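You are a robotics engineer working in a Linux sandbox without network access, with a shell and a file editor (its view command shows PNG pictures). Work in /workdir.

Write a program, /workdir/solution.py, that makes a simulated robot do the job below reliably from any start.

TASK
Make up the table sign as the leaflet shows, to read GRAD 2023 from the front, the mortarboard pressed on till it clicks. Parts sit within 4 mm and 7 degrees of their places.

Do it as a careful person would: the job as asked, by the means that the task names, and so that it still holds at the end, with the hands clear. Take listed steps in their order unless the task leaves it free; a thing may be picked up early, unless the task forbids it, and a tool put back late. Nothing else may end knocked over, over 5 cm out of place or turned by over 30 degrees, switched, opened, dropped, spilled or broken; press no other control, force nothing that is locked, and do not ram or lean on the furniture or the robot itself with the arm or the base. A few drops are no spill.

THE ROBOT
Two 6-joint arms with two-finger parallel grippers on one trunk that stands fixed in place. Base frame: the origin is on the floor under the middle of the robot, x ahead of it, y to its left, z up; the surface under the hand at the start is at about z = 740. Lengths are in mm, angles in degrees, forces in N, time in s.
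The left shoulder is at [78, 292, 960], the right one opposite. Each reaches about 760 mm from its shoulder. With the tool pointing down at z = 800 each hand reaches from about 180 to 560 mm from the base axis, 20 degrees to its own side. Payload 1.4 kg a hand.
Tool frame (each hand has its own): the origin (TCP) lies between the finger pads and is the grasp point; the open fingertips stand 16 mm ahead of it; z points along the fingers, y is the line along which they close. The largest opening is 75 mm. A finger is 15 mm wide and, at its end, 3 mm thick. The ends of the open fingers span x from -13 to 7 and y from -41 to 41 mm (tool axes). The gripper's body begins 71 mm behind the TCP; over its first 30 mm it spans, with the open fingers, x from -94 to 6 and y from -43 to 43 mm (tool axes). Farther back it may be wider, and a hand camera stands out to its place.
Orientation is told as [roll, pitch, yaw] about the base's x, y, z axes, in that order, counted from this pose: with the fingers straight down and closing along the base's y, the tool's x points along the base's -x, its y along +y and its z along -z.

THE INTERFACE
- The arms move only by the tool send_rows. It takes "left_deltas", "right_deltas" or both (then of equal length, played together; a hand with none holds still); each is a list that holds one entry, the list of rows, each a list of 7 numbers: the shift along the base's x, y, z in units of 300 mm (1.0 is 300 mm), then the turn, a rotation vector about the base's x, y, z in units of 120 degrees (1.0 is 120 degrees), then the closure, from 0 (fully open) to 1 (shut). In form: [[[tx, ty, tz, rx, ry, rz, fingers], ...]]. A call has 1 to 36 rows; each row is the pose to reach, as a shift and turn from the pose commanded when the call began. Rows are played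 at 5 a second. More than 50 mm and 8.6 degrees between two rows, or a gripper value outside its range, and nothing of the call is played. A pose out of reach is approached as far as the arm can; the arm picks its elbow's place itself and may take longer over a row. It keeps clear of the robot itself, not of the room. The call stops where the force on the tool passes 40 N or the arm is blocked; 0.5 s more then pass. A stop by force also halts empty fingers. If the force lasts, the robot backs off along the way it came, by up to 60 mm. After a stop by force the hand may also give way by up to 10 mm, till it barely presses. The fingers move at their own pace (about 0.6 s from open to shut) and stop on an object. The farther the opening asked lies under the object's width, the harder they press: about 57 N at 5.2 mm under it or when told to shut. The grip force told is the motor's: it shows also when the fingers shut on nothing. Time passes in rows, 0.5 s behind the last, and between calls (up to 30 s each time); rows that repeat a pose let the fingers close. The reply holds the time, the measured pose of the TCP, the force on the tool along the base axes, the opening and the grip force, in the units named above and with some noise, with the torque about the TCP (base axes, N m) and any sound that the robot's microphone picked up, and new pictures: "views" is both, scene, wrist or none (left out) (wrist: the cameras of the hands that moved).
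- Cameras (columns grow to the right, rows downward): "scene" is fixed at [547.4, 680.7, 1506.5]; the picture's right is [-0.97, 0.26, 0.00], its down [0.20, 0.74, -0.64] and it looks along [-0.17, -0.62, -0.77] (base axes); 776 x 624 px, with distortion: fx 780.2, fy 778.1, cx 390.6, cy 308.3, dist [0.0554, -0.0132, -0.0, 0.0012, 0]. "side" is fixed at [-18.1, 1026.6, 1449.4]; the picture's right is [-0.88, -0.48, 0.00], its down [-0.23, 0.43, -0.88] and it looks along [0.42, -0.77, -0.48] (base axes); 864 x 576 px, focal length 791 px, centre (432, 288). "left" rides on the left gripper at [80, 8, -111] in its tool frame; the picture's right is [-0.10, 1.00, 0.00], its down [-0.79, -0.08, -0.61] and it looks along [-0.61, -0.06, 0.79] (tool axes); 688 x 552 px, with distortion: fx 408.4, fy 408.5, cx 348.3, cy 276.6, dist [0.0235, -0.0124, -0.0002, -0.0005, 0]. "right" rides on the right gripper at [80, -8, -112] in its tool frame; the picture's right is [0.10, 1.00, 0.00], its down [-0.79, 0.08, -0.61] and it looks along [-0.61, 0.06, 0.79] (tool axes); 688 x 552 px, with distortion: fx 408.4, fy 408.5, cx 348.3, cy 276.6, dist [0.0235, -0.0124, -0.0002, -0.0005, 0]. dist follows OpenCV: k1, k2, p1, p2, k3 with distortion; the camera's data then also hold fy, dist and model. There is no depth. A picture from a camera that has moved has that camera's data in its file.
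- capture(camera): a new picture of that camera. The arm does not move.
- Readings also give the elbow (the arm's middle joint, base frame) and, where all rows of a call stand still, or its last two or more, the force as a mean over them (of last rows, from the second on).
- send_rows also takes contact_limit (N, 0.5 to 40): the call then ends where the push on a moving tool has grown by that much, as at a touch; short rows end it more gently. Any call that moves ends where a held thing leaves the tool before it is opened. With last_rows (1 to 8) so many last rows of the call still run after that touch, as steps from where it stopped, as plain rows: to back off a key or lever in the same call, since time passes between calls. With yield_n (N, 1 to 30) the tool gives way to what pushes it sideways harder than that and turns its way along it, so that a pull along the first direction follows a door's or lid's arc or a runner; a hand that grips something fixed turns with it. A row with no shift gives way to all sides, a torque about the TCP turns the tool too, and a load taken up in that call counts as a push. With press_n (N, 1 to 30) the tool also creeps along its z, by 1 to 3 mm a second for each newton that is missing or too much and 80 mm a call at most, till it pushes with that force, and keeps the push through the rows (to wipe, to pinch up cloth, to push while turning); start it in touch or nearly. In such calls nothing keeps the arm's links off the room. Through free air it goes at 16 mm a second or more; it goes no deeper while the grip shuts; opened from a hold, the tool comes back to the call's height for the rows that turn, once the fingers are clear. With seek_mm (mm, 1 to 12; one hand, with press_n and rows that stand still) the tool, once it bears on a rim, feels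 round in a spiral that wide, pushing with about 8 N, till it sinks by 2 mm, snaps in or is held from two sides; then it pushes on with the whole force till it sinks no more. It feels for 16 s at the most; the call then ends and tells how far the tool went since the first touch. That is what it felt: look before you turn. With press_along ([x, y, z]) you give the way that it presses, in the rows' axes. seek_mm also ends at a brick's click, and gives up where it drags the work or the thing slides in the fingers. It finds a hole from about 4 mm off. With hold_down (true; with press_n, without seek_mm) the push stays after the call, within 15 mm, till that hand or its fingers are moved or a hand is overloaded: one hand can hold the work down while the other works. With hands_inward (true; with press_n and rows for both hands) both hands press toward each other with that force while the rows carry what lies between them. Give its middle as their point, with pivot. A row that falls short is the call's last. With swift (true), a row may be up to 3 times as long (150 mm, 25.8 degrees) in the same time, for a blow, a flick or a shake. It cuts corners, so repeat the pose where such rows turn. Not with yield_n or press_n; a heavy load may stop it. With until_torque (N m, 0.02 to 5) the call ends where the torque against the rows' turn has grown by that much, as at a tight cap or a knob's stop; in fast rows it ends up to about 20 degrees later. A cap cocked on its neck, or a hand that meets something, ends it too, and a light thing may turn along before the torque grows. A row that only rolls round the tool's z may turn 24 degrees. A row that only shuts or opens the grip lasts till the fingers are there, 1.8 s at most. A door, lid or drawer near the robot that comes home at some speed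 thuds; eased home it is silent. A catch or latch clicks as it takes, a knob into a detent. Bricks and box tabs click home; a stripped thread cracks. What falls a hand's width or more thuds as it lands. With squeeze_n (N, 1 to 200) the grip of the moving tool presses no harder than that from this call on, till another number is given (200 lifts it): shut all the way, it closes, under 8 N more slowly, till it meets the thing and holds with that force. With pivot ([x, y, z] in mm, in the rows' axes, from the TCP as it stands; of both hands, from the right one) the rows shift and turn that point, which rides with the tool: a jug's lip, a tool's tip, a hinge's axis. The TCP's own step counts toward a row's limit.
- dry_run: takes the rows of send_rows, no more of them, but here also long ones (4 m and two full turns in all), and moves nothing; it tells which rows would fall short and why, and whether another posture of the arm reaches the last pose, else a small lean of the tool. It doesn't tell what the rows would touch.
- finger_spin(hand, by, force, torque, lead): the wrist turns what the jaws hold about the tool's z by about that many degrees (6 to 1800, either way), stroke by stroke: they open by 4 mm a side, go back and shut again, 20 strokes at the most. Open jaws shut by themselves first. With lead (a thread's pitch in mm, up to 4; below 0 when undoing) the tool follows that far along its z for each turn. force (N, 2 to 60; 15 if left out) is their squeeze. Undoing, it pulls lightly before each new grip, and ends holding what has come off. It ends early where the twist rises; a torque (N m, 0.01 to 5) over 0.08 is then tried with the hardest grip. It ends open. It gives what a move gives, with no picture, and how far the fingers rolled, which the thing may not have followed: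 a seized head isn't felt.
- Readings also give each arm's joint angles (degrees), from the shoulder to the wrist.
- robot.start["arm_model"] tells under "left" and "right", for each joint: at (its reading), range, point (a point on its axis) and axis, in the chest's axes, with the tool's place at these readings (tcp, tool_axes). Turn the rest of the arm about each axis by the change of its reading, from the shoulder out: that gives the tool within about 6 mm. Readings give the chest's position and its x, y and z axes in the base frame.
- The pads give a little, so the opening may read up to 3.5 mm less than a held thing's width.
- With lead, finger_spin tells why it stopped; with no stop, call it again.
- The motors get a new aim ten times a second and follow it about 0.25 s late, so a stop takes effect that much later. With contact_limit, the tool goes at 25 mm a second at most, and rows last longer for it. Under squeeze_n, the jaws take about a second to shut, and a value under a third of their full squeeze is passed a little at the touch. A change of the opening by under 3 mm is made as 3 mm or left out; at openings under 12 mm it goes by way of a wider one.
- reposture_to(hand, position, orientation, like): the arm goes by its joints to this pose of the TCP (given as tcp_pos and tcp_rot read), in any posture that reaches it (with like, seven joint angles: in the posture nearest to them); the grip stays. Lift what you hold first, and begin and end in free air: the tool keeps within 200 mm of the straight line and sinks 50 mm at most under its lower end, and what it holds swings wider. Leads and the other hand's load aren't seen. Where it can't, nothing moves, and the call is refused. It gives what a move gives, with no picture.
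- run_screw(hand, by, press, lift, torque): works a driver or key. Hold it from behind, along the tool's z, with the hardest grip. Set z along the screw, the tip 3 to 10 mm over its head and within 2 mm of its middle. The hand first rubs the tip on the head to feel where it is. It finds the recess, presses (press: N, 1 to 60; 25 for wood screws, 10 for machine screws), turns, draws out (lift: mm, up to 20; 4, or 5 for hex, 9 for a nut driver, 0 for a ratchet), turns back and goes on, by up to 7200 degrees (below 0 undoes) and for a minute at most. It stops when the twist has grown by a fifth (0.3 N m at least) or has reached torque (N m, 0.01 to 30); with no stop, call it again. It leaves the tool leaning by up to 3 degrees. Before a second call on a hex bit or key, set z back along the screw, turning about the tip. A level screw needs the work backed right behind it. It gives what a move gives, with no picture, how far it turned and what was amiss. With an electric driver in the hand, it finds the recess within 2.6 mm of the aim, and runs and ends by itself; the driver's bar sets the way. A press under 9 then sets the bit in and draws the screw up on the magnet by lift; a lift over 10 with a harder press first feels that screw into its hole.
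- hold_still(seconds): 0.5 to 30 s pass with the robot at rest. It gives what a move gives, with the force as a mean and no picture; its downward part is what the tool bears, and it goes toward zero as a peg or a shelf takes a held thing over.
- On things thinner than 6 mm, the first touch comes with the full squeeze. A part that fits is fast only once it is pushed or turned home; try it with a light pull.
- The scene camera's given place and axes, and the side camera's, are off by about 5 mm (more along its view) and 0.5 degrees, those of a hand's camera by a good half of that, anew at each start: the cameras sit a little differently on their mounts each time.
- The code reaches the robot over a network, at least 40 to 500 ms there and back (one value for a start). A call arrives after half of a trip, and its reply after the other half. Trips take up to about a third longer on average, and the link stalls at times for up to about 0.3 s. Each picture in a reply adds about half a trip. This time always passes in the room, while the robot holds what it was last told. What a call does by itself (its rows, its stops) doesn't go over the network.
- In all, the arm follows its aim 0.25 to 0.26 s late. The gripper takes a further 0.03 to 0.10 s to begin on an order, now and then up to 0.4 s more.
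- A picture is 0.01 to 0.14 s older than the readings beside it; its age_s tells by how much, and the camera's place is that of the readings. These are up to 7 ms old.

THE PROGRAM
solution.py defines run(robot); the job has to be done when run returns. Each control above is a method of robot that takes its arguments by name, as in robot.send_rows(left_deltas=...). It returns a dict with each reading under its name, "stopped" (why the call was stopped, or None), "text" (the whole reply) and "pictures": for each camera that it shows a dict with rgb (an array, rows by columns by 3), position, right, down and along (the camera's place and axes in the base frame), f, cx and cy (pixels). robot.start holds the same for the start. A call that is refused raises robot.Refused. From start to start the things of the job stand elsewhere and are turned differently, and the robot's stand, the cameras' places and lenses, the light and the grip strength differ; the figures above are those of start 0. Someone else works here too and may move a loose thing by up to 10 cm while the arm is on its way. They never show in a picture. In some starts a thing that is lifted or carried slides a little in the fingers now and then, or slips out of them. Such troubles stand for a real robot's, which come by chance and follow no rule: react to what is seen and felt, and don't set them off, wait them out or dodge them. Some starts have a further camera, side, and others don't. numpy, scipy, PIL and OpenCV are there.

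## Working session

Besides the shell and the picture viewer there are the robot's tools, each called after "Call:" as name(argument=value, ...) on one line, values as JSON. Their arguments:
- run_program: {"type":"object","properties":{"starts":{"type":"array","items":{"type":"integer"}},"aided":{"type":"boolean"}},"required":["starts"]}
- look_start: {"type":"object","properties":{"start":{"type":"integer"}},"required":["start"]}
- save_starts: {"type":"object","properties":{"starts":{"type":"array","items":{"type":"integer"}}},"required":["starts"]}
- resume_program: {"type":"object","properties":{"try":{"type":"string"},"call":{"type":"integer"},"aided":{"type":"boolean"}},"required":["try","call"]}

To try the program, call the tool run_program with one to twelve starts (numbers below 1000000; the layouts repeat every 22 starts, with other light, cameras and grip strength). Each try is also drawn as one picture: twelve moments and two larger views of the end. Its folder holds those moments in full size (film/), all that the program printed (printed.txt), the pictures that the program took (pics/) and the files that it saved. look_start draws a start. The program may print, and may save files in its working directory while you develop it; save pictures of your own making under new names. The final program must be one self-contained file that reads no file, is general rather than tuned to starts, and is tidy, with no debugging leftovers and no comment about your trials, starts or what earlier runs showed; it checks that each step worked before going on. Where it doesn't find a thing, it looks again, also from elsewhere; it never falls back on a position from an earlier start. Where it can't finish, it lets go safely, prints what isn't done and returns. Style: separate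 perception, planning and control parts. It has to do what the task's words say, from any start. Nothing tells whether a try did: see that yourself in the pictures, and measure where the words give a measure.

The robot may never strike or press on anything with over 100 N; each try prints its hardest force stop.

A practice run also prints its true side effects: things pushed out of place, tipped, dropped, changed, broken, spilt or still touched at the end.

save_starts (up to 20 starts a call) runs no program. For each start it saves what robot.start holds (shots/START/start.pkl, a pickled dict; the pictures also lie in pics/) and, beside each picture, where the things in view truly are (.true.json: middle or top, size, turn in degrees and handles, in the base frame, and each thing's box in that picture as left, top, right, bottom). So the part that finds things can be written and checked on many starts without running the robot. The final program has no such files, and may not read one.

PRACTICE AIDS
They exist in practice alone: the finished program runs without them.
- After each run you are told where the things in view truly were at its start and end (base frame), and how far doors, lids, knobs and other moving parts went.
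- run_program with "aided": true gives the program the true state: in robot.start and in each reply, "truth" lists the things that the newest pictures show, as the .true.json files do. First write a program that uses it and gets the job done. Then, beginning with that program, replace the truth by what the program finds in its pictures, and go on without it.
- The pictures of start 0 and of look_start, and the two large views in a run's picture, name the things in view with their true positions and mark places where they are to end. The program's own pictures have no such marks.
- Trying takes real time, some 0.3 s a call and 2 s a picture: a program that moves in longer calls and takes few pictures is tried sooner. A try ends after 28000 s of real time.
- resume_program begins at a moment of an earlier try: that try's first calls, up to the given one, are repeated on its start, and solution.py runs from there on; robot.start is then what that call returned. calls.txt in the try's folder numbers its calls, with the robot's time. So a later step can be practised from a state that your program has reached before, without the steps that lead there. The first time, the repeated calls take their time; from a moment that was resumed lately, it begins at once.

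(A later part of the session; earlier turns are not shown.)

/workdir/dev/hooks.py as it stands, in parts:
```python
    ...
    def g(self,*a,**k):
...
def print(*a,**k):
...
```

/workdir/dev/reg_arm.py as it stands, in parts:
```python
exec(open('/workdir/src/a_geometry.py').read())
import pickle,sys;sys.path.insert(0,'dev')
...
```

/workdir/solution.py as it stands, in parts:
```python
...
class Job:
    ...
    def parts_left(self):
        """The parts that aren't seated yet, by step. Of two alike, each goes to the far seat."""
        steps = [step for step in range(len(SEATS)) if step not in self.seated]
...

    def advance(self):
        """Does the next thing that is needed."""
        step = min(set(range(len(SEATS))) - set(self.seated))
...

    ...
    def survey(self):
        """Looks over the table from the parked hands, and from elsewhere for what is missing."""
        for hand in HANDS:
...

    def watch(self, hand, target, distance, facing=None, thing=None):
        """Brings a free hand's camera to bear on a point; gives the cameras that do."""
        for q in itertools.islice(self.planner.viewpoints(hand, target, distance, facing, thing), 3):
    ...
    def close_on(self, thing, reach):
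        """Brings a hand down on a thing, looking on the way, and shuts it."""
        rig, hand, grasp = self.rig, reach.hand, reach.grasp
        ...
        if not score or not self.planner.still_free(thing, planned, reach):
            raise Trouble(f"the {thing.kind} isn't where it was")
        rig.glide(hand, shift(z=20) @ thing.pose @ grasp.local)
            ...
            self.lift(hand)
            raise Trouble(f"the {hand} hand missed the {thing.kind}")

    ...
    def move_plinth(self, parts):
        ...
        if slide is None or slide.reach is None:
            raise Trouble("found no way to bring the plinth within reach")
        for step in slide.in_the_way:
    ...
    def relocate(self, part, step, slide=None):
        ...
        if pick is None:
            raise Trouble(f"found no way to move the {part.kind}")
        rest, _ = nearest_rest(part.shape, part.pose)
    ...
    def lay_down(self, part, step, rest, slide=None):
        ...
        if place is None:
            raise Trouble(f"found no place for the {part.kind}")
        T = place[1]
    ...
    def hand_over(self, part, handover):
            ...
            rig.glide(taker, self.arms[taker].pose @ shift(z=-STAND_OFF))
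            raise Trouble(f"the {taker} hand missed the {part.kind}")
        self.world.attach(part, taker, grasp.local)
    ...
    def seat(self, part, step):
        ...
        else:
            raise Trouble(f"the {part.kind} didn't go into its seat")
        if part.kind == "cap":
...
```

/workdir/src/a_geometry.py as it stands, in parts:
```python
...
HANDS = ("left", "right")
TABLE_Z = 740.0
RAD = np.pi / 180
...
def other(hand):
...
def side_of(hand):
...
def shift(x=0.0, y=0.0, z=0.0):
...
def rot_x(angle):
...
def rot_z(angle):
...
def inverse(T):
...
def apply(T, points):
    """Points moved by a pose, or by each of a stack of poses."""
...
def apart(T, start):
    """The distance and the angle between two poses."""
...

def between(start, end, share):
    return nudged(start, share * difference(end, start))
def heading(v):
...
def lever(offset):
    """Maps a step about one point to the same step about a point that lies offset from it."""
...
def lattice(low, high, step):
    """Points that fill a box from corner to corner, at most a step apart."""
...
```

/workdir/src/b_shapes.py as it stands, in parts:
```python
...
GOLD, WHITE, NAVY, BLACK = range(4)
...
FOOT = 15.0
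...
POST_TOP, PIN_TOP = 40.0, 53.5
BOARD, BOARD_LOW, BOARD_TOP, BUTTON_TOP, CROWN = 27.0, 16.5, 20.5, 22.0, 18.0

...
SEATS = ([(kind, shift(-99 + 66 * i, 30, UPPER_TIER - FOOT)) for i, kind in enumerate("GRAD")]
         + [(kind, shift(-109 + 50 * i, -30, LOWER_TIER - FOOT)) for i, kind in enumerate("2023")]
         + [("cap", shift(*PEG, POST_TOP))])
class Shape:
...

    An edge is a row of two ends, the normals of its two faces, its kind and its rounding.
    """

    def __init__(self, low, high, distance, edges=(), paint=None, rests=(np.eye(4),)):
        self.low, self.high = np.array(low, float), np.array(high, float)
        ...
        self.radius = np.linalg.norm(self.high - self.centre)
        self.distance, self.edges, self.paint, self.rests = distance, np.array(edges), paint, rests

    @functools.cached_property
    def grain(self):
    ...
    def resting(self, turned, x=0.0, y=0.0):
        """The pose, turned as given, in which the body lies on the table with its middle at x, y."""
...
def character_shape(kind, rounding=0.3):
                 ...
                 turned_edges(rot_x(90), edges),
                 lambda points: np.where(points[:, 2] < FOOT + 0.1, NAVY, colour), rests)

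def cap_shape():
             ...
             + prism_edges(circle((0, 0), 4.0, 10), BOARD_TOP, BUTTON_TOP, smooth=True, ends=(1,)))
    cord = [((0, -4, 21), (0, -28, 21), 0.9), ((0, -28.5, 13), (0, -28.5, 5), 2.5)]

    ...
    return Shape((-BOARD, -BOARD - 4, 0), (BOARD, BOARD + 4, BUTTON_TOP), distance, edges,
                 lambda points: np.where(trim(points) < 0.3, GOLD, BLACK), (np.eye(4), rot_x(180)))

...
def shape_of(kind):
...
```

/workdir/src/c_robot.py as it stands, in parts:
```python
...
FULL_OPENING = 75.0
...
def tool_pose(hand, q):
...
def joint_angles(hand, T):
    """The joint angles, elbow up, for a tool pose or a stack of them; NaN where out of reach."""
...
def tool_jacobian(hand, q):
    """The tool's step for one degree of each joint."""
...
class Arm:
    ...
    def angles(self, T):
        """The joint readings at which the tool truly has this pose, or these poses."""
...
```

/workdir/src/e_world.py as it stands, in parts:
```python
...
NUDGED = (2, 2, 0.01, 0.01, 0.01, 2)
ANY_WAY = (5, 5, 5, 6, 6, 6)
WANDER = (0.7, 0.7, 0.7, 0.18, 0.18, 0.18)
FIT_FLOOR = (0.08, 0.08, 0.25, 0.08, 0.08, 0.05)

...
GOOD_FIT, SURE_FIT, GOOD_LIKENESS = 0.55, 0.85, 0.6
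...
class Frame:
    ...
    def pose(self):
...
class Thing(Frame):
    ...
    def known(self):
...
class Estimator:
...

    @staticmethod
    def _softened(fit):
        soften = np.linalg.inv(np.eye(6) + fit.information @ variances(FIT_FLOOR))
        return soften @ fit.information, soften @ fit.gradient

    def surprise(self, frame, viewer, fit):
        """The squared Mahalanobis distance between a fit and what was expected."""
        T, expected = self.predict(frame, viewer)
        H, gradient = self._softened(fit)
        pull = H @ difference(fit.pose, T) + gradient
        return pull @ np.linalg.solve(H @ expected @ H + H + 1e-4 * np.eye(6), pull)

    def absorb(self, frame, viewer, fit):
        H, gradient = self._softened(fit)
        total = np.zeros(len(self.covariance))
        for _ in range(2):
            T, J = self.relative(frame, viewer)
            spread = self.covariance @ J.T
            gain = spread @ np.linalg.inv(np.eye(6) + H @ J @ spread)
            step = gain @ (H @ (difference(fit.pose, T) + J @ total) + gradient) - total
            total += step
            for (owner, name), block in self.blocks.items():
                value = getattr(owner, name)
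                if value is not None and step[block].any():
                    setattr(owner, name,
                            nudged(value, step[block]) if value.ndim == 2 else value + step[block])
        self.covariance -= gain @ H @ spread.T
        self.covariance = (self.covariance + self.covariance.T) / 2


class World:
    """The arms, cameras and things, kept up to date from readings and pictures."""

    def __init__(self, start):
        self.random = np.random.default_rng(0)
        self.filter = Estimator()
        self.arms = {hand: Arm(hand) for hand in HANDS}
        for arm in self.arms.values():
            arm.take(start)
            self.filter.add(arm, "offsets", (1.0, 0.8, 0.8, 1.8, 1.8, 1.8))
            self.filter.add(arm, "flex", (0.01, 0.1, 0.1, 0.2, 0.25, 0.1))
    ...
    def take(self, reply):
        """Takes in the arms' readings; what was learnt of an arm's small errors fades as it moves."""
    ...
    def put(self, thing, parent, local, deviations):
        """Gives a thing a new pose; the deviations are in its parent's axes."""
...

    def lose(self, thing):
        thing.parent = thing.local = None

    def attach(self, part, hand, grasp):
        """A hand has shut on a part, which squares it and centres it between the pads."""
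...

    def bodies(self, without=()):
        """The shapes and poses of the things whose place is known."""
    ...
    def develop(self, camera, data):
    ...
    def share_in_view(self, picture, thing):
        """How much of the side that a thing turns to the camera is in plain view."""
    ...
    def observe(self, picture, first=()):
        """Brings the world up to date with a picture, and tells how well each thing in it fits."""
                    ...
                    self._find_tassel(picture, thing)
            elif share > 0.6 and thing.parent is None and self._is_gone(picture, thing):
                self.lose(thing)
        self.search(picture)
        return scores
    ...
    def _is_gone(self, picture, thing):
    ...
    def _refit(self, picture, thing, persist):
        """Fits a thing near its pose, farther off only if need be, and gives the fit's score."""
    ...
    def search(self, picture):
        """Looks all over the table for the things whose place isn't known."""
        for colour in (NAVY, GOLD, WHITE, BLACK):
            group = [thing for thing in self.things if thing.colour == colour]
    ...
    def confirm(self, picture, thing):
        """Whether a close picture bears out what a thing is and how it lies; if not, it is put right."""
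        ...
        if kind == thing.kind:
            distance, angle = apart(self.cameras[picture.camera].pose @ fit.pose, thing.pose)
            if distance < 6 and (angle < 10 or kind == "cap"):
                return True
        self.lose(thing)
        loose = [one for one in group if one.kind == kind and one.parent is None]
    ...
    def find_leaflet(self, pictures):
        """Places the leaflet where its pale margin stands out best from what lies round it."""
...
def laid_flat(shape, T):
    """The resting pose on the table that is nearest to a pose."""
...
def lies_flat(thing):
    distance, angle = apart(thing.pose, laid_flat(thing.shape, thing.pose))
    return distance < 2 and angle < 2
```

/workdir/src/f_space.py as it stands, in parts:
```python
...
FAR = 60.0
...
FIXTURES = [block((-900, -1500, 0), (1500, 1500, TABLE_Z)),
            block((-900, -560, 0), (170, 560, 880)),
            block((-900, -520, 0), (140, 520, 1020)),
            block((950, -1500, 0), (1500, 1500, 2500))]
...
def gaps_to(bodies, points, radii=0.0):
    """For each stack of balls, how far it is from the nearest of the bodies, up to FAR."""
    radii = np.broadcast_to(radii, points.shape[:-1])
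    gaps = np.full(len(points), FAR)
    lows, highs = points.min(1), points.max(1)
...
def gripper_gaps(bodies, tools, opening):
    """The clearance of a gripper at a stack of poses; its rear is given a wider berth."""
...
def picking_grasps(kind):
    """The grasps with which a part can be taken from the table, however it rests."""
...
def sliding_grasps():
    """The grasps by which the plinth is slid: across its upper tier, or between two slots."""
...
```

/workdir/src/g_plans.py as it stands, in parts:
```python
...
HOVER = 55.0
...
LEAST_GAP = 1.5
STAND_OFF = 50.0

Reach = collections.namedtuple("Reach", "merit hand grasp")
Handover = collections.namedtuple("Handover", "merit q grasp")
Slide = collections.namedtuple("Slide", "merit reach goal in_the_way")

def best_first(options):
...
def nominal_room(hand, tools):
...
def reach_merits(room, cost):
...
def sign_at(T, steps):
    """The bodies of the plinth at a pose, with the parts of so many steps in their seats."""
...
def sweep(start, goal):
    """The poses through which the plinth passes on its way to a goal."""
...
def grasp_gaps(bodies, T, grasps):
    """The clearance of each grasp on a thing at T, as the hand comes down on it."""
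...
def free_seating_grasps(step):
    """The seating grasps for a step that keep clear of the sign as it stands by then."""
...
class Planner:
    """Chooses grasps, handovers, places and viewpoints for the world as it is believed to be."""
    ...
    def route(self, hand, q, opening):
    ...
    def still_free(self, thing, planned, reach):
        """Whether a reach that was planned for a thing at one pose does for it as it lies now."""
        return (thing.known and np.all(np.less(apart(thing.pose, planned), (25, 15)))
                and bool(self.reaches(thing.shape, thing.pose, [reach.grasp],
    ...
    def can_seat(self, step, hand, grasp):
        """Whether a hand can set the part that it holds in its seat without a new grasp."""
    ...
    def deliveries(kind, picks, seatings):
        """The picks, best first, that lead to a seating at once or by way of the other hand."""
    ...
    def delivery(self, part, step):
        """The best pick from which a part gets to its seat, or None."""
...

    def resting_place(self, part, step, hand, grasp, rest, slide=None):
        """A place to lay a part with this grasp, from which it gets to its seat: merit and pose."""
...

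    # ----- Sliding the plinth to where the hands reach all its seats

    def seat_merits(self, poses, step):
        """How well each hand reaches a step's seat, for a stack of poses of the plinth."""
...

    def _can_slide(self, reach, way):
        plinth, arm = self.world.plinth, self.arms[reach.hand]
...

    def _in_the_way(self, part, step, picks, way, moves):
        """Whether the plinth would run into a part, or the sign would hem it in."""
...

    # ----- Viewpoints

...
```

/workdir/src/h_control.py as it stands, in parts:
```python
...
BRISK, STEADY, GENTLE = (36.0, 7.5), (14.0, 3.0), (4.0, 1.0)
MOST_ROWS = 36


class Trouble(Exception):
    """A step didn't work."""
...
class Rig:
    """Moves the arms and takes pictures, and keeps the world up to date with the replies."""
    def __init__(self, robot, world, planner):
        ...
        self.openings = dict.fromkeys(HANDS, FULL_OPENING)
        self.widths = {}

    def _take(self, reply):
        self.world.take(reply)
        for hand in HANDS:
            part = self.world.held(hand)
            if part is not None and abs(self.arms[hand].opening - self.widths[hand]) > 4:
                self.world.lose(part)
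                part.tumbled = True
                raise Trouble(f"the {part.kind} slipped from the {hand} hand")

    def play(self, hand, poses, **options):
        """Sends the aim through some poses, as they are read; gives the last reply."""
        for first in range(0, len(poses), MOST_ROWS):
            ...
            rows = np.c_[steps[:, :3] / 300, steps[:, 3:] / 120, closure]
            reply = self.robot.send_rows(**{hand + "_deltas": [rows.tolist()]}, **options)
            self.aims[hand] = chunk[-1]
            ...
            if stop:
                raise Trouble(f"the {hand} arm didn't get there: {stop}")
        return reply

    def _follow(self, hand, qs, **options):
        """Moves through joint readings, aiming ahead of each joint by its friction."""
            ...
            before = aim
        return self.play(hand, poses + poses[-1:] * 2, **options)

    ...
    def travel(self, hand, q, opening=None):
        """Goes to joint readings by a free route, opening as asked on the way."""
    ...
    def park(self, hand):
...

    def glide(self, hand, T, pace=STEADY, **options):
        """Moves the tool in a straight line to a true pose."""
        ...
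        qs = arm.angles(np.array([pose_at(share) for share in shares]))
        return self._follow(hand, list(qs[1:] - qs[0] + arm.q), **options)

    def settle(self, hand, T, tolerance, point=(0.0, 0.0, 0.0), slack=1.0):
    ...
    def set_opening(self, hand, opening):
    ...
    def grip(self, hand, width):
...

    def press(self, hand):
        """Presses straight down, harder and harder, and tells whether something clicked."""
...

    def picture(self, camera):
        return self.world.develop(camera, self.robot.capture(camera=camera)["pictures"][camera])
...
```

```bash
cd /workdir; cat > dev/ed.py <<'EOF'
def sub(f,a,b,n=1):
    f='/workdir/'+f;s=open(f).read();assert s.count(a)>=1,(f,a);open(f,'w').write(s.replace(a,b) if n==0 else s.replace(a,b,n))
def span(f,a,b,new):
    f='/workdir/'+f;s=open(f).read();i=s.index(a);j=s.index(b,i) if b else len(s);open(f,'w').write(s[:i]+new+s[j:])
EOF
python3 - <<'EOF'
exec(open('/workdir/dev/ed.py').read())
f='src/b_shapes.py'
sub(f,"27.0, 16.5, 20.5, 22.0, 18.0","27.0, 18.0, 22.0, 23.5, 18.0")
sub(f,"[((0, -4, 21), (0, -28, 21), 0.9), ((0, -28.5, 13), (0, -28.5, 5), 2.5)]","[((0, -4, 22.5), (0, -28, 22.5), 0.9), ((0, -28.5, 14), (0, -28.5, 6), 2.5)]")
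sub(f,'''    def __init__(self, low, high, distance, edges=(), paint=None, rests=(np.eye(4),)):''','''    def __init__(self, low, high, distance, edges=(), paint=None, rests=(np.eye(4),), likes=1):''')
sub(f,'''self.distance, self.edges, self.paint, self.rests = distance, np.array(edges), paint, rests
''','''self.distance, self.edges, self.paint, self.rests = distance, np.array(edges), paint, rests
        self.symmetries = rot_z(np.arange(likes) * 360 / likes)
''')
sub(f,'''    An edge is a row of two ends, the normals of its two faces, its kind and its rounding.
''','''    An edge is a row of two ends, the normals of its two faces, its kind and its rounding.
    In a full turn about its z, its edges look alike so many times.
''')
sub(f,"lambda points: np.where(points[:, 2] < FOOT + 0.1, NAVY, colour), rests)","lambda points: np.where(points[:, 2] < FOOT + 0.1, NAVY, colour), rests,\n                 2 if kind in \"A0\" else 1)")
sub(f,"GOLD, BLACK), (np.eye(4), rot_x(180)))","GOLD, BLACK), (np.eye(4), rot_x(180)), 4)")

f='src/e_world.py'
sub(f,'''            distance, angle = apart(self.cameras[picture.camera].pose @ fit.pose, thing.pose)
            if distance < 6 and (angle < 10 or kind == "cap"):
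                return True
''','''            found = self.cameras[picture.camera].pose @ fit.pose
            if any(is_near(T, thing.pose, 6, 10) for T in found @ thing.shape.symmetries):
                return True
''')
sub(f,'''            elif share > 0.6 and thing.parent is None and self._is_gone(picture, thing):
                self.lose(thing)
''','''            elif share > 0.6 and thing.parent in (None, *scores) and self._is_gone(picture, thing):
                self.lose(thing)
''')
sub(f,'''        """Looks all over the table for the things whose place isn't known."""
''','''        """Looks in the seats and all over the table for the things whose place isn't known."""
        for step, (kind, seat) in enumerate(SEATS):
            part = next((part for part in self.parts if part.kind == kind and part.tumbled
                         and part.local is None), None)
            if part is not None and self.plinth.known and self.occupant(step) is None:
                self.put(part, self.plinth, seat, IN_SEAT)
                if self.share_in_view(picture, part) < 0.4 or self._refit(picture, part, False) < 0.65:
                    self.lose(part)
''')
sub(f,'''    def lose(self, thing):
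        thing.parent = thing.local = None
''','''    def lose(self, thing):
        thing.tumbled |= thing.parent is not None
        thing.parent = thing.local = None
''')
sub(f,'''    def bodies(self, without=()):''','''    def occupant(self, step):
        """The part that sits in the seat of a step as it should, or None."""
        kind, seat = SEATS[step]
        middle = shift(*shape_of(kind).centre)
        return next((part for part in self.parts if part.kind == kind and part.parent is self.plinth
                     and is_near(part.local @ middle, seat @ middle, 3.2, 6.0)), None)

    def bodies(self, without=()):''')
sub(f,"ANY_WAY = (5, 5, 5, 6, 6, 6)\n","ANY_WAY = (5, 5, 5, 6, 6, 6)\nIN_SEAT = (0.3, 0.2, 1.5, 1, 1, 1)\n")
sub(f,'''    distance, angle = apart(thing.pose, laid_flat(thing.shape, thing.pose))
    return distance < 2 and angle < 2''','''    return is_near(thing.pose, laid_flat(thing.shape, thing.pose), 2, 2)''')
sub('src/a_geometry.py','''def between(''','''def is_near(T, start, distance, angle):
    return bool(np.all(np.less(apart(T, start), (distance, angle))))


def between(''')

f='src/g_plans.py'
sub(f,"np.all(np.less(apart(thing.pose, planned), (25, 15)))","is_near(thing.pose, planned, 25, 15)")
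span(f,"    def resting_place(","    # ----- Sliding the plinth",'''    def resting_place(self, part, step, hand, grasp, slide=None):
        """The best place to lay a part that is held with this grasp, or None."""
        plinth = self.world.plinth.pose
        way = sweep(plinth, slide.goal) if slide else [plinth]
        loose = self.world.bodies([part, self.world.plinth])
        taken = loose + [(self.world.plinth.shape, T) for T in way] + FIXTURES[1:]
        spots = lattice((250, -450, 0), (610, 450, 0), 30)
        free = gaps_to(taken, spots[:, None] + (TABLE_Z + 8) * Z, part.shape.radius)
        spots, free = spots[free > 12], free[free > 12]
        turns = np.array([part.shape.resting(rot_z(angle) @ rest) for rest in part.shape.rests
                          if (rest @ grasp.local)[2, 2] < -0.5 for angle in range(0, 360, 20)])
        if not len(turns):
            return None
        poses = np.tile(turns, (len(spots), 1, 1))
        poses[:, :3, 3] += np.repeat(spots, len(turns), axis=0)
        room = np.minimum(*(nominal_room(hand, shift(z=z) @ poses @ grasp.local) for z in (0, HOVER)))
        merits = (reach_merits(room - 4, 0) + 0.2 * np.repeat(np.minimum(free, 40), len(turns))
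                  - 0.01 * np.linalg.norm(poses[:, :3, 3] - part.pose[:3, 3], axis=1)
                  - 0.5 * apply(poses, part.shape.centre[None])[:, 0, 2] + 0.5 * TABLE_Z)
        poses, merits = poses[merits > -np.inf], merits[merits > -np.inf]

        seatings = self.seatings(step, way[-1])
        grasps = [g for g in picking_grasps(part.kind) if (turns @ g.local)[:, 2, 2].min() < -0.6]
        onward = self.deliveries(part.kind, [Reach(-g.cost, h, g) for g in grasps for h in HANDS],
                                 seatings)
        merits = merits + np.max([np.full(len(poses), -100.0)] + [pick.merit + reach_merits(
            nominal_room(pick.hand, poses @ pick.grasp.local) - 4, 0) for pick in onward[:40]], 0)
        order = np.argsort(-merits)
        fallback = None
        for i in np.r_[order[:10], order[10:600:10]]:
            if self.reaches(part.shape, shift(z=DROP) @ poses[i], [grasp], self.world.bodies([part]),
                            [hand]):
                picks = self.reaches(part.shape, poses[i], grasps, loose + sign_at(way[-1], step))
                if self.deliveries(part.kind, picks, seatings):
                    return Place(merits[i], poses[i], True)
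                fallback = fallback or Place(merits[i], poses[i], False)
        return fallback

    def relocation(self, part, step, slide=None):
        """The best pick for laying a part in a better place, or None."""
        picks = self.picks(part)
        found = []
        for pick in picks[:3] + picks[3::max(len(picks) // 12, 1)]:
            place = self.resting_place(part, step, pick.hand, pick.grasp, slide)
            if place is not None:
                found.append(pick._replace(merit=pick.merit + place.merit + 100 * place.leads_on))
            if sum(pick.merit > 100 for pick in found) == 3:
                break
        return max(found, key=lambda pick: pick.merit, default=None)

''')
sub(f,'''Slide = collections''','''Place = collections.namedtuple("Place", "merit pose leads_on")
Slide = collections''')
sub(f,"STAND_OFF = 50.0\n","STAND_OFF = 50.0\nDROP = 2.0\n")
span(f,"    def seat_merits(","    def _can_slide",'''    @staticmethod
    def seat_merits(poses, step):
        """How well each hand reaches a step's seat, for a stack of poses of the plinth."""
        merits = {hand: np.full(len(poses), -np.inf) for hand in HANDS}
        for grasp in free_seating_grasps(step):
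            tools = poses @ SEATS[step][1] @ grasp.local
            cramped = tools[:, 0, 3] < 340
            cramped[cramped] = gripper_gaps(FIXTURES[1:], tools[cramped], grasp.opening) < 12
            for hand in HANDS:
                room = np.minimum(*(nominal_room(hand, shift(z=z) @ tools) for z in (0, HOVER)))
                merits[hand] = np.maximum(merits[hand], reach_merits(room - 3 - 90 * cramped,
                                                                     2 * grasp.cost))
        return merits

    def seats_in_reach(self, steps, plinth, least=0.0):
        return all(max(self.seat_merits(plinth[None], step).values()) > least
                   and self.seatings(step, plinth) for step in steps)

    def slide(self, parts):
        """The best move of the plinth, given the parts that are left by step, or None."""
        plinth, leaflet = self.world.plinth, self.world.bodies(self.world.things)
        now = plinth.pose
        places = lattice((330, -100, -60), (470, 100, 60), 20)
        goals = rot_z(places[:, 2] + heading(now[:, 0]))
        goals[:, :3, 3] = np.c_[places[:, :2], np.full(len(places), now[2, 3])]
        merits = -0.02 * np.linalg.norm(goals[:, :3, 3] - now[:3, 3], axis=1) - 0.06 * abs(places[:, 2])
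        merits -= 100 * (gaps_to(FIXTURES[1:] + leaflet, apply(goals, plinth.shape.hull)) < 30)
        picks = {step: self.reaches(part.shape, part.pose, picking_grasps(part.kind), leaflet)
                 for step, part in parts.items() if part.known}
        for step in parts:
            by_hand = self.seat_merits(goals, step)
            either = np.maximum(*by_hand.values())
            takers = {other(pick.hand) for pick in picks.get(step, ()) if pick.merit > 15}
            merits = merits + 0.4 * np.max([either - 12] + [by_hand[hand] for hand in takers], 0)

        reaches = self.reaches(plinth.shape, now, sliding_grasps(), self.world.bodies([plinth]))
        holds = np.array([reach.merit + reach_merits(nominal_room(
            reach.hand, goals @ reach.grasp.local) - 4, 0) for reach in reaches]).reshape(-1, len(goals))
        merits += 0.3 * (holds.max(0, initial=-np.inf) - 45)
        found = []
        for i in np.argsort(-merits)[:min(np.sum(merits > -50), 150)]:
            if found and merits[i] < found[0].merit:
                break
            way, reach = sweep(now, goals[i]), reaches[holds[:, i].argmax()]
            if self._can_slide(reach, way):
                in_the_way = [step for step in picks
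                              if self._in_the_way(parts[step], step, picks[step], way)]
                found = best_first(found + [Slide(merits[i] - 4 * len(in_the_way), reach, goals[i],
                                                  in_the_way)])
        return found[0] if found else None

''')
span(f,"    def _in_the_way(","    # ----- Viewpoints",'''    def _in_the_way(self, part, step, picks, way):
        """Whether the plinth would run into a part, or the sign would hem it in."""
        gaps = gaps_to([(self.world.plinth.shape, np.eye(4))],
                       apply(inverse(way) @ part.pose, part.shape.hull))
        grasps = [pick.grasp for pick in picks[:12]]
        return (gaps.min() < min(gaps[0] - 1, 20)
                or not np.any(grasp_gaps(sign_at(way[-1], step), part.pose, grasps) > 8))

''')

f='src/h_control.py'
span(f,"    def press(self","    def picture(",'''    def press(self, hand, point, forces):
        """Presses straight down at a point of the tool, with one force after another till something
        clicks, and then eases off. The soft joints turn an aim beyond the pose into a force."""
        arm, rest = self.arms[hand], self.aims[hand]
        levers = (lever(arm.pose[:3, :3] @ point) @ tool_jacobian(hand, arm.q))[2] / RAD / 1000
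        q = joint_angles(hand, rest)

        def aims(start, end):
            return [tool_pose(hand, q - force * levers / STIFFNESS / RAD)
                    for force in np.linspace(start, end, int(abs(end - start) / 2.5) + 2)]

        self.sounds, before = [], 0.0
        for force in forces:
            self.play(hand, aims(before, force) + aims(force, force))
            before = force
            if self.sounds:
                break
        self.play(hand, aims(before, 0) + [rest])

''')
sub(f,"MOST_ROWS = 36\n","MOST_ROWS = 36\n# How stiffly each joint follows its aim, in N m a radian.\nSTIFFNESS = np.array([80.0, 80.0, 80.0, 10.0, 10.0, 10.0])\n")
sub(f,"self.sounds, before = [], 0.0","before = 0.0")
sub(f,"            if self.sounds:\n","            if self.clicked:\n")
sub(f,"        self.widths = {}\n","        self.widths = {}\n        self.clicked = False\n")
sub(f,'''        self.world.take(reply)
''','''        self.world.take(reply)
        self.clicked |= any(word in str(reply.get("heard")) for word in ("click", "snap"))
''')
sub(f,"                part.tumbled = True\n","")
sub(f,"def play(self, hand, poses, **options):","def play(self, hand, poses):")
sub(f,"[rows.tolist()]}, **options)","[rows.tolist()]})")
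sub(f,'''as they are read; gives the last reply."""''','''as they are read."""''')
sub(f,'''{stop}")
        return reply
''','''{stop}")
''')
sub(f,"def _follow(self, hand, qs, **options):","def _follow(self, hand, qs):")
sub(f,"return self.play(hand, poses + poses[-1:] * 2, **options)","self.play(hand, poses + poses[-1:] * 2)")
sub(f,"pace=STEADY, **options):","pace=STEADY):")
sub(f,"return self._follow(hand, list(qs[1:] - qs[0] + arm.q), **options)","self._follow(hand, list(qs[1:] - qs[0] + arm.q))")
EOF
cat > src/i_job.py <<'EOF'


# ======================================================================================
# The job
# ======================================================================================

MOST_TRIES = 12
SURVEY_SPOTS = ((520, 0), (500, 280), (330, 0), (650, 120), (330, 300), (640, 400))
# Where, beside its seat, a part is tried in turn till it goes in.
PROBES = ((0, 0), (0, 0), (0, 1.3), (0, -1.3), (1.5, 0), (-1.5, 0))
PRESS_FORCES = (10, 15, 20, 25, 30, 35)


class Job:
    def __init__(self, robot):
        self.start, self.failures = robot.start, (Trouble, robot.Refused)
        self.world = World(robot.start)
        self.planner = Planner(self.world)
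        self.rig = Rig(robot, self.world, self.planner)
        self.plinth, self.arms = self.world.plinth, self.world.arms
        self.fixed_cameras = [name for name in ("scene", "side") if name in self.world.cameras]
        self.grasp = None
        self.finished = False

    def run(self):
        pictures = [self.world.develop(name, self.start["pictures"][name])
                    for name in self.fixed_cameras + list(HANDS)]
        self.world.find_leaflet(pictures)
        for picture in pictures:
            self.world.observe(picture)
        fewest, tries = len(SEATS), 0
        while not self.finished and tries < MOST_TRIES:
            self.attempt(self.advance)
            left = len(self.steps_left())
            fewest, tries = min(fewest, left), 0 if left < fewest else tries + 1
        if self.finished:
            print("The sign is made up.")
        else:
            self.give_up()

    def attempt(self, action, *arguments):
        try:
            action(*arguments)
        except self.failures as trouble:
            print(f"Trouble: {trouble}")

    def give_up(self):
        for hand in HANDS:
            self.attempt(self.let_go, hand)
            self.attempt(self.rig.park, hand)
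        print("Not in place:", ", ".join(SEATS[step][0] for step in self.steps_left()) or "unchecked")

    def steps_left(self):
        return [step for step, (kind, _) in enumerate(SEATS)
                if self.world.occupant(step) is None or (kind == "cap" and not self.rig.clicked)]

    def parts_left(self):
        """The parts that aren't seated yet, by step. Of two alike, each goes to the far seat."""
        steps = self.steps_left()
        seated = [self.world.occupant(step) for step in range(len(SEATS)) if step not in steps]
        loose = [part for part in self.world.parts if part not in seated]
        loose.sort(key=lambda part: -part.middle[1] if part.known else 0)
        parts = {}
        for step in sorted(steps, key=lambda step: (self.plinth.pose @ SEATS[step][1])[1, 3]):
            parts[step] = next(part for part in loose
                               if part.kind == SEATS[step][0] and part not in parts.values())
        return dict(sorted(parts.items()))

    def advance(self):
        """Does the next thing that is needed."""
        held = self.world.held("left") or self.world.held("right")
        if held is None or not self.plinth.known:
            self.survey()
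        parts = self.parts_left()
        if held is not None:
            steps = [step for step in parts if SEATS[step][0] == held.kind]
            if steps[0] == min(parts):
                self.deliver(held, steps[0])
            else:
                self.lay_down(held, steps[0])
        elif not parts:
            self.finished = True
        elif not self.planner.seats_in_reach(parts, self.plinth.pose):
            self.move_plinth(parts)
        else:
            self.fetch(parts[min(parts)], min(parts))

    def fetch(self, part, step):
        if not part.known:
            raise Trouble(f"can't find the {part.kind}")
        pick = self.planner.delivery(part, step)
        if pick is None:
            self.relocate(part, step)
        else:
            self.pick(part, pick)
            self.deliver(part, step)

    # ----- Looking

    def survey(self):
        """Looks over the table from the parked hands, and from elsewhere for what is missing."""
        for hand in HANDS:
            self.rig.park(hand)
        self.rig.look(self.fixed_cameras + list(HANDS))
        for (x, y), hand in itertools.product(SURVEY_SPOTS, HANDS):
            if all(thing.known for thing in self.world.things):
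                return
            if not self.world.held(hand) and self.watch(hand, (x, y * side_of(hand), TABLE_Z), 330):
                self.rig.look([hand] + self.fixed_cameras)
                self.rig.park(hand)
        if not self.plinth.known:
            raise Trouble("can't find the plinth")

    def watch(self, hand, target, distance, facing=None, thing=None):
        """Brings a free hand's camera to bear on a point; gives the cameras that do."""
        viewpoints = self.planner.viewpoints(hand, np.array(target), distance, facing, thing)
        for q in itertools.islice(viewpoints, 3):
            if self.planner.route(hand, q, FULL_OPENING) is not None:
                self.rig.travel(hand, q, FULL_OPENING)
                return [hand]
        return []

    def check(self, cameras, *things):
        """Looks at things that have to be in view for the work to go on."""
        seen = self.rig.look(cameras, things)
        for thing in things:
            if thing not in seen or not thing.known:
                raise Trouble(f"the {thing.kind} isn't where it should be")

    # ----- Taking hold and letting go

    def close_on(self, thing, reach):
        """Brings a hand down on a thing, looking on the way, and shuts it."""
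        rig, hand, grasp = self.rig, reach.hand, reach.grasp
        planned = thing.pose
        rig.travel(hand, self.arms[hand].angles(shift(z=HOVER) @ planned @ grasp.local),
                   grasp.opening)
        rig.look(self.fixed_cameras[:1])
        picture = rig.picture(hand)
        score = self.world.observe(picture, [thing]).get(thing, 0)
        if thing.known and score < SURE_FIT and thing.parent is None and thing is not self.plinth:
            score = self.world.confirm(picture, thing)
        if not score or not self.planner.still_free(thing, planned, reach):
            raise Trouble(f"the {thing.kind} isn't where it was")
        rig.glide(hand, shift(z=20) @ thing.pose @ grasp.local)
        if thing not in rig.look([hand], [thing]) or not self.planner.still_free(thing, planned, reach):
            self.lift(hand)
            raise Trouble(f"the {thing.kind} isn't where it was")
        rig.settle(hand, shift(z=20) @ thing.pose @ grasp.local, 2.5)
        rig.settle(hand, thing.pose @ grasp.local, 1.5)
        self.grasp = grasp
        if not rig.grip(hand, grasp.width):
            self.release(hand)
            raise Trouble(f"the {hand} hand missed the {thing.kind}")

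    def lift(self, hand):
        self.rig.glide(hand, shift(z=HOVER) @ self.arms[hand].pose)

    def release(self, hand):
        self.rig.set_opening(hand, self.grasp.opening)
        self.lift(hand)

    def pick(self, part, reach):
        self.close_on(part, reach)
        self.world.attach(part, reach.hand, reach.grasp.local)
        self.lift(reach.hand)
        self.rig.look([reach.hand], [part])

    def held_grasp(self, part):
        return self.grasp._replace(local=inverse(part.local))

    def lay_down(self, part, step, slide=None):
        rig, hand = self.rig, part.parent.hand
        rig.park(other(hand))
        place = self.planner.resting_place(part, step, hand, self.held_grasp(part), slide)
        if place is None:
            raise Trouble(f"found no place for the {part.kind}")
        rig.travel(hand, self.arms[hand].angles(shift(z=HOVER) @ place.pose @ inverse(part.local)))
        rig.look([hand], [part])
        rig.settle(hand, shift(z=DROP) @ place.pose @ inverse(part.local), 2.0)
        self.world.put(part, None, laid_flat(part.shape, part.pose), (3, 3, 0.15, 0.1, 0.1, 3))
        self.release(hand)
        rig.look([hand], [part])

    def let_go(self, hand):
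        part = self.world.held(hand)
        if part is not None and self.plinth.known:
            self.lay_down(part, [kind for kind, _ in SEATS].index(part.kind))

    # ----- Making room

    def move_plinth(self, parts):
        slide = self.planner.slide(parts)
        if slide is None:
            raise Trouble("found no way to bring the plinth within reach")
        for step in slide.in_the_way:
            self.relocate(parts[step], step, slide)
        for hand in HANDS:
            self.rig.park(hand)
        rig, plinth, hand = self.rig, self.plinth, slide.reach.hand
        self.close_on(plinth, slide.reach)
        hold = inverse(plinth.pose) @ self.arms[hand].pose
        rig.glide(hand, slide.goal @ hold)
        self.world.put(plinth, None, laid_flat(plinth.shape, self.arms[hand].pose @ inverse(hold)),
                       (6, 6, 0.15, 0.1, 0.1, 4))
        rig.glide(hand, plinth.pose @ hold)
        self.release(hand)
        rig.look([hand], [plinth])

    def relocate(self, part, step, slide=None):
        for hand in HANDS:
            self.rig.park(hand)
        pick = part.known and self.planner.relocation(part, step, slide)
        if not pick:
            raise Trouble(f"found no way to move the {part.kind}")
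        self.pick(part, pick)
        self.lay_down(part, step, slide)

    # ----- From the hand to the seat

    def deliver(self, part, step):
        hand = part.parent.hand
        grasp = self.held_grasp(part)
        if not self.planner.can_seat(step, hand, grasp):
            handover = self.planner.handover(part, hand, grasp,
                                             self.planner.seatings(step, self.plinth.pose))
            if handover is None:
                return self.lay_down(part, step)
            self.hand_over(part, handover)
        self.seat(part, step)

    def hand_over(self, part, handover):
        rig, giver = self.rig, part.parent.hand
        taker, grasp = other(giver), handover.grasp
        rig.park(taker)
        rig.travel(giver, handover.q)
        rig.look([giver], [part])
        rig.travel(taker, self.arms[taker].angles(part.pose @ grasp.local @ shift(z=-STAND_OFF)),
                   grasp.opening)
        self.check([taker, giver], part)
        rig.settle(taker, part.pose @ grasp.local @ shift(z=-28), 2.5)
        rig.look([taker], [part])
        rig.settle(taker, part.pose @ grasp.local, 1.2)
        if not rig.grip(taker, grasp.width):
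            self.draw_back(taker, grasp.opening)
            raise Trouble(f"the {taker} hand missed the {part.kind}")
        self.world.attach(part, taker, grasp.local)
        opening, self.grasp = self.grasp.opening, grasp
        self.draw_back(giver, opening)
        rig.look([giver, taker], [part])

    def draw_back(self, hand, opening):
        self.rig.set_opening(hand, opening)
        self.rig.glide(hand, self.arms[hand].pose @ shift(z=-STAND_OFF))

    def over_seat(self, part, step, *offset):
        """The pose of the tool that holds a part so far from its seat."""
        return self.plinth.pose @ shift(*offset) @ SEATS[step][1] @ inverse(part.local)

    def seat(self, part, step):
        """Sets a part in its seat, while the other hand's camera watches."""
        rig, hand, plinth = self.rig, part.parent.hand, self.plinth
        rig.park(other(hand))
        rig.travel(hand, self.arms[hand].angles(self.over_seat(part, step, 0, 0, HOVER - 10)))
        rig.look([hand], [plinth, part])
        if not plinth.known:
            raise Trouble("the plinth isn't where it was")
        cameras = self.watch(other(hand), part.middle, 190, plinth.pose[:3, 1], part)
        cameras = (cameras or self.fixed_cameras) + [hand]
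        if not any(self.insert(part, step, probe, cameras) for probe in PROBES):
            self.lift(hand)
            raise Trouble(f"the {part.kind} didn't go into its seat")
        if part.kind == "cap":
            rig.clicked = False
            rig.glide(hand, self.over_seat(part, step, 0, 0, 0), GENTLE)
            rig.press(hand, part.local[:3, 3], PRESS_FORCES)
        else:
            rig.glide(hand, self.over_seat(part, step, 0, 0, -1), GENTLE)
        self.world.put(part, plinth, SEATS[step][1], IN_SEAT)
        self.release(hand)
        rig.look(cameras, [plinth, part])

    def insert(self, part, step, probe, cameras):
        """Lowers a part a little way into its seat, and tells whether it went in."""
        rig, hand, foot = self.rig, part.parent.hand, part.local[:3, 3]
        mouth = PIN_TOP - POST_TOP if part.kind == "cap" else FOOT
        self.check(cameras, self.plinth, part)
        if not is_near(self.over_seat(part, step, 0, 0, mouth), self.arms[hand].pose, 60, 25):
            raise Trouble("the plinth isn't where it was")
        rig.settle(hand, self.over_seat(part, step, 0, 0, mouth + 6), 2.0, foot, slack=1.5)
        rig.look([hand], [self.plinth, part])
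        if not self.plinth.known:
            raise Trouble("the plinth isn't where it was")
        rig.settle(hand, self.over_seat(part, step, *probe, mouth + 3.5), 0.8, foot, slack=3)
        rig.glide(hand, self.over_seat(part, step, *probe, mouth - 9), GENTLE)
        if (inverse(self.plinth.pose @ SEATS[step][1]) @ part.pose)[2, 3] < mouth - 4:
            return True
        rig.glide(hand, self.over_seat(part, step, 0, 0, mouth + 8))
        return False


def run(robot):
    Job(robot).run()
EOF
cat dev/t_plan.py
```

```text
exec(open('/workdir/dev/lib.py').read())
def true_world(s):
    st=pickle.load(open(f'shots/{s}/start.pkl','rb'))
    w=World(st);pics=[w.develop(c,st['pictures'][c]) for c in ('scene','side','left','right') if c in st['pictures']]
    w.find_leaflet(pics)
    tr=true_things(s)
    for s2 in (s+22,):
        if len(tr)<10 and s2<40: tr+=[t for t in true_things(s2) if not any(apart(t[1],u[1])[0]<10 for u in tr)]
    for k,T in sorted(tr,key=lambda t:t[1][1,3]):
        t=next((t for t in w.things if t.kind==k and t.local is None),None)
        if t: w.put(t,None,T,NUDGED)
    return w
def gname(g):
    L=g.local;p=apply(L,9*Z)
    return f"{'xyz'[np.argmax(abs(L[:3,1]))]}{p.round().astype(int).tolist()}z{L[:3,2].round(1).tolist()}c{np.sign(L[2,0]):+.0f}o{g.opening:.0f}"
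if __name__=='__main__':
  for s in map(int,sys.argv[1:]):
    w=true_world(s);pl=Planner(w);t0=time.time()
    parts=dict(enumerate(w.parts));sl=pl.slide(parts)
    now=w.plinth.pose
    if sl is None: print(s,'NO SLIDE');continue
    print(s,now[:2,3].round(),round(heading(now[:,0])),'->',sl.goal[:2,3].round(),round(heading(sl.goal[:,0])),round(sl.merit,1),sl.reach and (sl.reach.hand,gname(sl.reach.grasp)),'clear',[parts[i].kind for i in sl.in_the_way],f'{time.time()-t0:.1f}s',flush=True)
    def reloc(i,sl):
        p=parts[i];pk=pl.relocation(p,i,sl)
        if pk is None: return f' [{p.kind} NO RELOC]'
        T=pl.resting_place(p,i,pk.hand,pk.grasp,nearest_rest(p.shape,p.pose)[0],sl)[1];w.put(p,None,T,NUDGED)
        return f' [{p.kind}>{T[0,3]:.0f},{T[1,3]:.0f}]'
    msg='';t0=time.time()
    for i in sl.in_the_way: msg+=reloc(i,sl)
    w.put(w.plinth,None,sl.goal,NUDGED)
    for i,p in parts.items():
        if p.known:
            pk=pl.delivery(p,i)
            if pk is None: msg+=reloc(i,None);pk=pl.delivery(p,i)
            msg+=f' {p.kind}:'+(f'{pk.hand[0]}{pk.merit:.0f}' if pk else 'NONE')
        w.put(p,w.plinth,SEATS[i][1],NUDGED)
    print('   ',msg,f'{time.time()-t0:.1f}s',flush=True)
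```

```bash
cd /workdir; python3 - <<'EOF'
exec(open('/workdir/dev/ed.py').read())
span('dev/t_plan.py',"    parts=dict(enumerate(w.parts));sl=","    for i,p in parts.items():",'''    parts=dict(enumerate(w.parts));now=w.plinth.pose
    def reloc(i,sl):
        p=parts[i];pk=pl.relocation(p,i,sl)
        if pk is None: return f' [{p.kind} NO RELOC]'
        P=pl.resting_place(p,i,pk.hand,pk.grasp,sl);T=P.pose;w.put(p,None,T,NUDGED)
        return f' [{p.kind}>{T[0,3]:.0f},{T[1,3]:.0f}{"" if P.leads_on else " DEAD"}{"" if abs(T[2,2])<.1 or p.kind=="cap" else " UP"}]'
    msg=f"{s} {now[:2,3].round()} {heading(now[:,0]):.0f}"
    if not pl.seats_in_reach(parts,now):
        sl=pl.slide(parts)
        if sl is None: print(s,'NO SLIDE');continue
        msg+=f" -> {sl.goal[:2,3].round()} {heading(sl.goal[:,0]):.0f} {sl.reach.hand[0]}{'B' if sl.reach.grasp.width<20 else ''} {'' if pl.seats_in_reach(parts,sl.goal) else 'BADGOAL'}"
        for i in sl.in_the_way: msg+=reloc(i,sl)
        w.put(w.plinth,None,sl.goal,NUDGED)
''')
sub('dev/t_plan.py',"print('   ',msg,","print(msg,")
EOF
(python3 dev/t_plan.py $(seq 0 10) > /tmp/a.txt 2>&1 & python3 dev/t_plan.py $(seq 11 21) > /tmp/b.txt 2>&1; wait); cat /tmp/a.txt /tmp/b.txt
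```

```text
Traceback (most recent call last):
  File "/workdir/dev/t_plan.py", line 26, in <module>
    if not pl.seats_in_reach(parts,now):
           ~~~~~~~~~~~~~~~~~^^^^^^^^^^^
  File "/workdir/src/g_plans.py", line 278, in seats_in_reach
    return all(max(self.seat_merits(plinth[None], step).values()) > least
  File "/workdir/src/g_plans.py", line 278, in <genexpr>
    return all(max(self.seat_merits(plinth[None], step).values()) > least
                   ~~~~~~~~~~~~~~~~^^^^^^^^^^^^^^^^^^^^
  File "/workdir/src/g_plans.py", line 270, in seat_merits
    cramped[cramped] = gripper_gaps(FIXTURES[1:], tools[cramped], grasp.opening) < 12
                       ~~~~~~~~~~~~^^^^^^^^^^^^^^^^^^^^^^^^^^^^^^^^^^^^^^^^^^^^^
  File "/workdir/src/f_space.py", line 51, in gripper_gaps
    return gaps_to(bodies, apply(tools, balls[:, :3]), balls[:, 3] + berth)
  File "/workdir/src/f_space.py", line 37, in gaps_to
    reach = FAR + radii.max()
                  ~~~~~~~~~^^
ValueError: zero-size array to reduction operation maximum which has no identity
Traceback (most recent call last):
  File "/workdir/dev/t_plan.py", line 26, in <module>
    if not pl.seats_in_reach(parts,now):
           ~~~~~~~~~~~~~~~~~^^^^^^^^^^^
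  File "/workdir/src/g_plans.py", line 278, in seats_in_reach
    return all(max(self.seat_merits(plinth[None], step).values()) > least
  File "/workdir/src/g_plans.py", line 278, in <genexpr>
    return all(max(self.seat_merits(plinth[None], step).values()) > least
                   ~~~~~~~~~~~~~~~~^^^^^^^^^^^^^^^^^^^^
  File "/workdir/src/g_plans.py", line 270, in seat_merits
    cramped[cramped] = gripper_gaps(FIXTURES[1:], tools[cramped], grasp.opening) < 12
                       ~~~~~~~~~~~~^^^^^^^^^^^^^^^^^^^^^^^^^^^^^^^^^^^^^^^^^^^^^
  File "/workdir/src/f_space.py", line 51, in gripper_gaps
    return gaps_to(bodies, apply(tools, balls[:, :3]), balls[:, 3] + berth)
  File "/workdir/src/f_space.py", line 37, in gaps_to
    reach = FAR + radii.max()
                  ~~~~~~~~~^^
ValueError: zero-size array to reduction operation maximum which has no identity
```

```bash
cd /workdir; python3 - <<'EOF'
exec(open('/workdir/dev/ed.py').read())
f='src/f_space.py'
sub(f,"    radii = np.broadcast_to(radii, points.shape[:-1])\n","    reach = FAR + np.max(radii)\n    radii = np.broadcast_to(radii, points.shape[:-1])\n")
sub(f,"        reach = FAR + radii.max()\n","")
sub('src/g_plans.py','''    def seats_in_reach(self, steps, plinth, least=0.0):
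        return all(max(self.seat_merits(plinth[None], step).values()) > least''','''    def seats_in_reach(self, steps, plinth):
        return all(max(self.seat_merits(plinth[None], step).values()) > 0''')
EOF
(python3 dev/t_plan.py $(seq 0 10) > /tmp/a.txt 2>&1 & python3 dev/t_plan.py $(seq 11 21) > /tmp/b.txt 2>&1; wait); cat /tmp/a.txt /tmp/b.txt
```

```text
0 [482.  68.] -13 -> [350.  40.] 47 l  G:r107 R:l105 A:r114 D:l88 2:r107 0:l94 2:l91 3:r107 [cap>280,210] cap:l58 11.2s
1 [450.  -1.] 180 -> [370.   0.] 180 l  G:r97 R:l107 A:r101 D:l101 2:r90 0:l97 2:l102 3:r98 cap:r50 10.2s
2 [516.  48.] -89 -> [330.  20.] -69 l  [2>329,239] [cap>310,390] G:r116 R:l106 A:r108 D:l108 2:r106 0:l109 2:l107 3:r107 cap:l60 9.8s
3 [ 525. -116.] -172 -> [370. 100.] 168 r  [R NO RELOC] [0>271,-95] [2>359,209] G:r101 R:r98 A:r108 D:l94 2:r100 0:r104 2:l70 3:r103 [cap>280,-90] cap:l47 20.0s
4 [372. -19.] -152 -> [370.   0.] -172 l  G:r97 R:l107 A:r101 D:l109 2:r90 0:l97 2:l103 3:r98 cap:r52 10.6s
5 [474.   8.] 170 -> [350.   0.] 130 l  [cap>250,-90] G:r93 R:l110 A:r104 D:l104 2:l89 0:l109 2:l107 3:r94 cap:l61 13.4s
6 [400. -64.] 9 G:r108 [R>475,259] R:l107 A:r105 D:l97 2:r103 0:l103 2:l101 3:r75 cap:r51 8.7s
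7 [ 440. -111.] 171 [G>295,79] G:l105 R:l106 A:r86 D:l113 [2>250,-2] 2:l91 0:l98 2:l104 3:r90 [cap>370,-300] cap:r61 6.3s
8 [647. -50.] -82 -> [350. 100.] -42 rB  [R>280,-16] [2>389,269] G:r113 R:r113 A:r112 [D>280,-16] D:r109 2:r107 0:l107 2:l106 3:r107 cap:r52 12.7s
9 [572. -80.] -93 -> [350.   0.] -73 rB  [cap>280,-360] G:r110 R:l103 A:r108 D:l109 2:r105 0:l109 2:l108 3:r104 cap:r52 10.6s
10 [449. -90.] 175 [G>295,79] G:l105 R:l102 A:r92 D:l107 [2>299,-239] 2:l85 0:l97 2:l104 3:r91 cap:r61 5.6s
11 [574.  11.] -104 -> [330.  20.] -84 r BADGOAL [2>269,209] [cap>310,360] G:r114 R:l109 A:r109 D:l112 2:r105 0:l105 2:l107 3:r106 cap:l50 18.1s
12 [511.   3.] 0 -> [350.   0.] 40 l  [2>280,118] [cap NO RELOC] G:r110 R:l107 A:r107 D:l101 2:r107 0:l96 2:l103 3:r107 [cap NO RELOC] cap:NONE 13.7s
13 [590. -83.] 93 -> [ 370. -100.] 133 rB  [2>301,95] [cap>280,-210] G:r66 R:l115 A:r102 D:l118 [2>458,-6] 2:l110 0:l109 2:l106 3:r93 cap:r53 10.1s
14 [463. -34.] -171 -> [370. -20.] 129 r  G:r97 R:l96 A:r104 D:l107 2:r80 0:l109 2:l104 3:r96 [cap>340,-300] cap:r58 10.7s
15 [573. -66.] -79 -> [330.  60.] -59 rB  [R>355,259] [0>261,269] [2>271,-35] G:r113 R:l100 A:r110 D:l91 2:r106 0:l101 2:l97 3:r107 cap:l52 14.3s
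16 [507. -79.] 93 -> [330. -60.] 113 r  [cap>250,-240] G:r97 R:l117 A:r104 D:l98 2:r82 0:l109 2:l106 3:r95 cap:r53 13.0s
17 [515.  66.] -179 -> [370. 100.] 161 l  G:r101 R:l100 A:r106 D:l80 2:r100 [0>432,-74] 0:r104 [2>271,-125] 2:r102 3:r103 cap:r52 18.7s
18 [602. -90.] -87 -> [350. 100.] -47 rB  [R>280,-166] [2>301,-55] G:r111 R:r113 A:r110 [D>482,-68] D:r110 2:r107 0:l102 2:r106 3:r106 cap:l52 12.4s
19 [590. -41.] 116 -> [330.   0.] 96 l  [2>261,209] [cap>280,-330] G:r102 R:l98 A:r102 D:l99 2:r84 0:l94 2:l101 3:r94 cap:r53 13.6s
20 [461.  -9.] 150 -> [330.  40.] 110 l  G:r101 R:l101 A:r102 D:l89 2:r86 0:l96 2:l92 3:r94 [cap>250,-180] cap:l53 14.1s
21 [ 582. -107.] -65 -> [330.  40.] -65 l  [R>265,259] [0>379,245] [2>509,299] [cap>250,-90] G:r116 R:l105 A:r110 D:l98 2:r106 0:l109 2:l108 3:r107 cap:l61 14.1s
```

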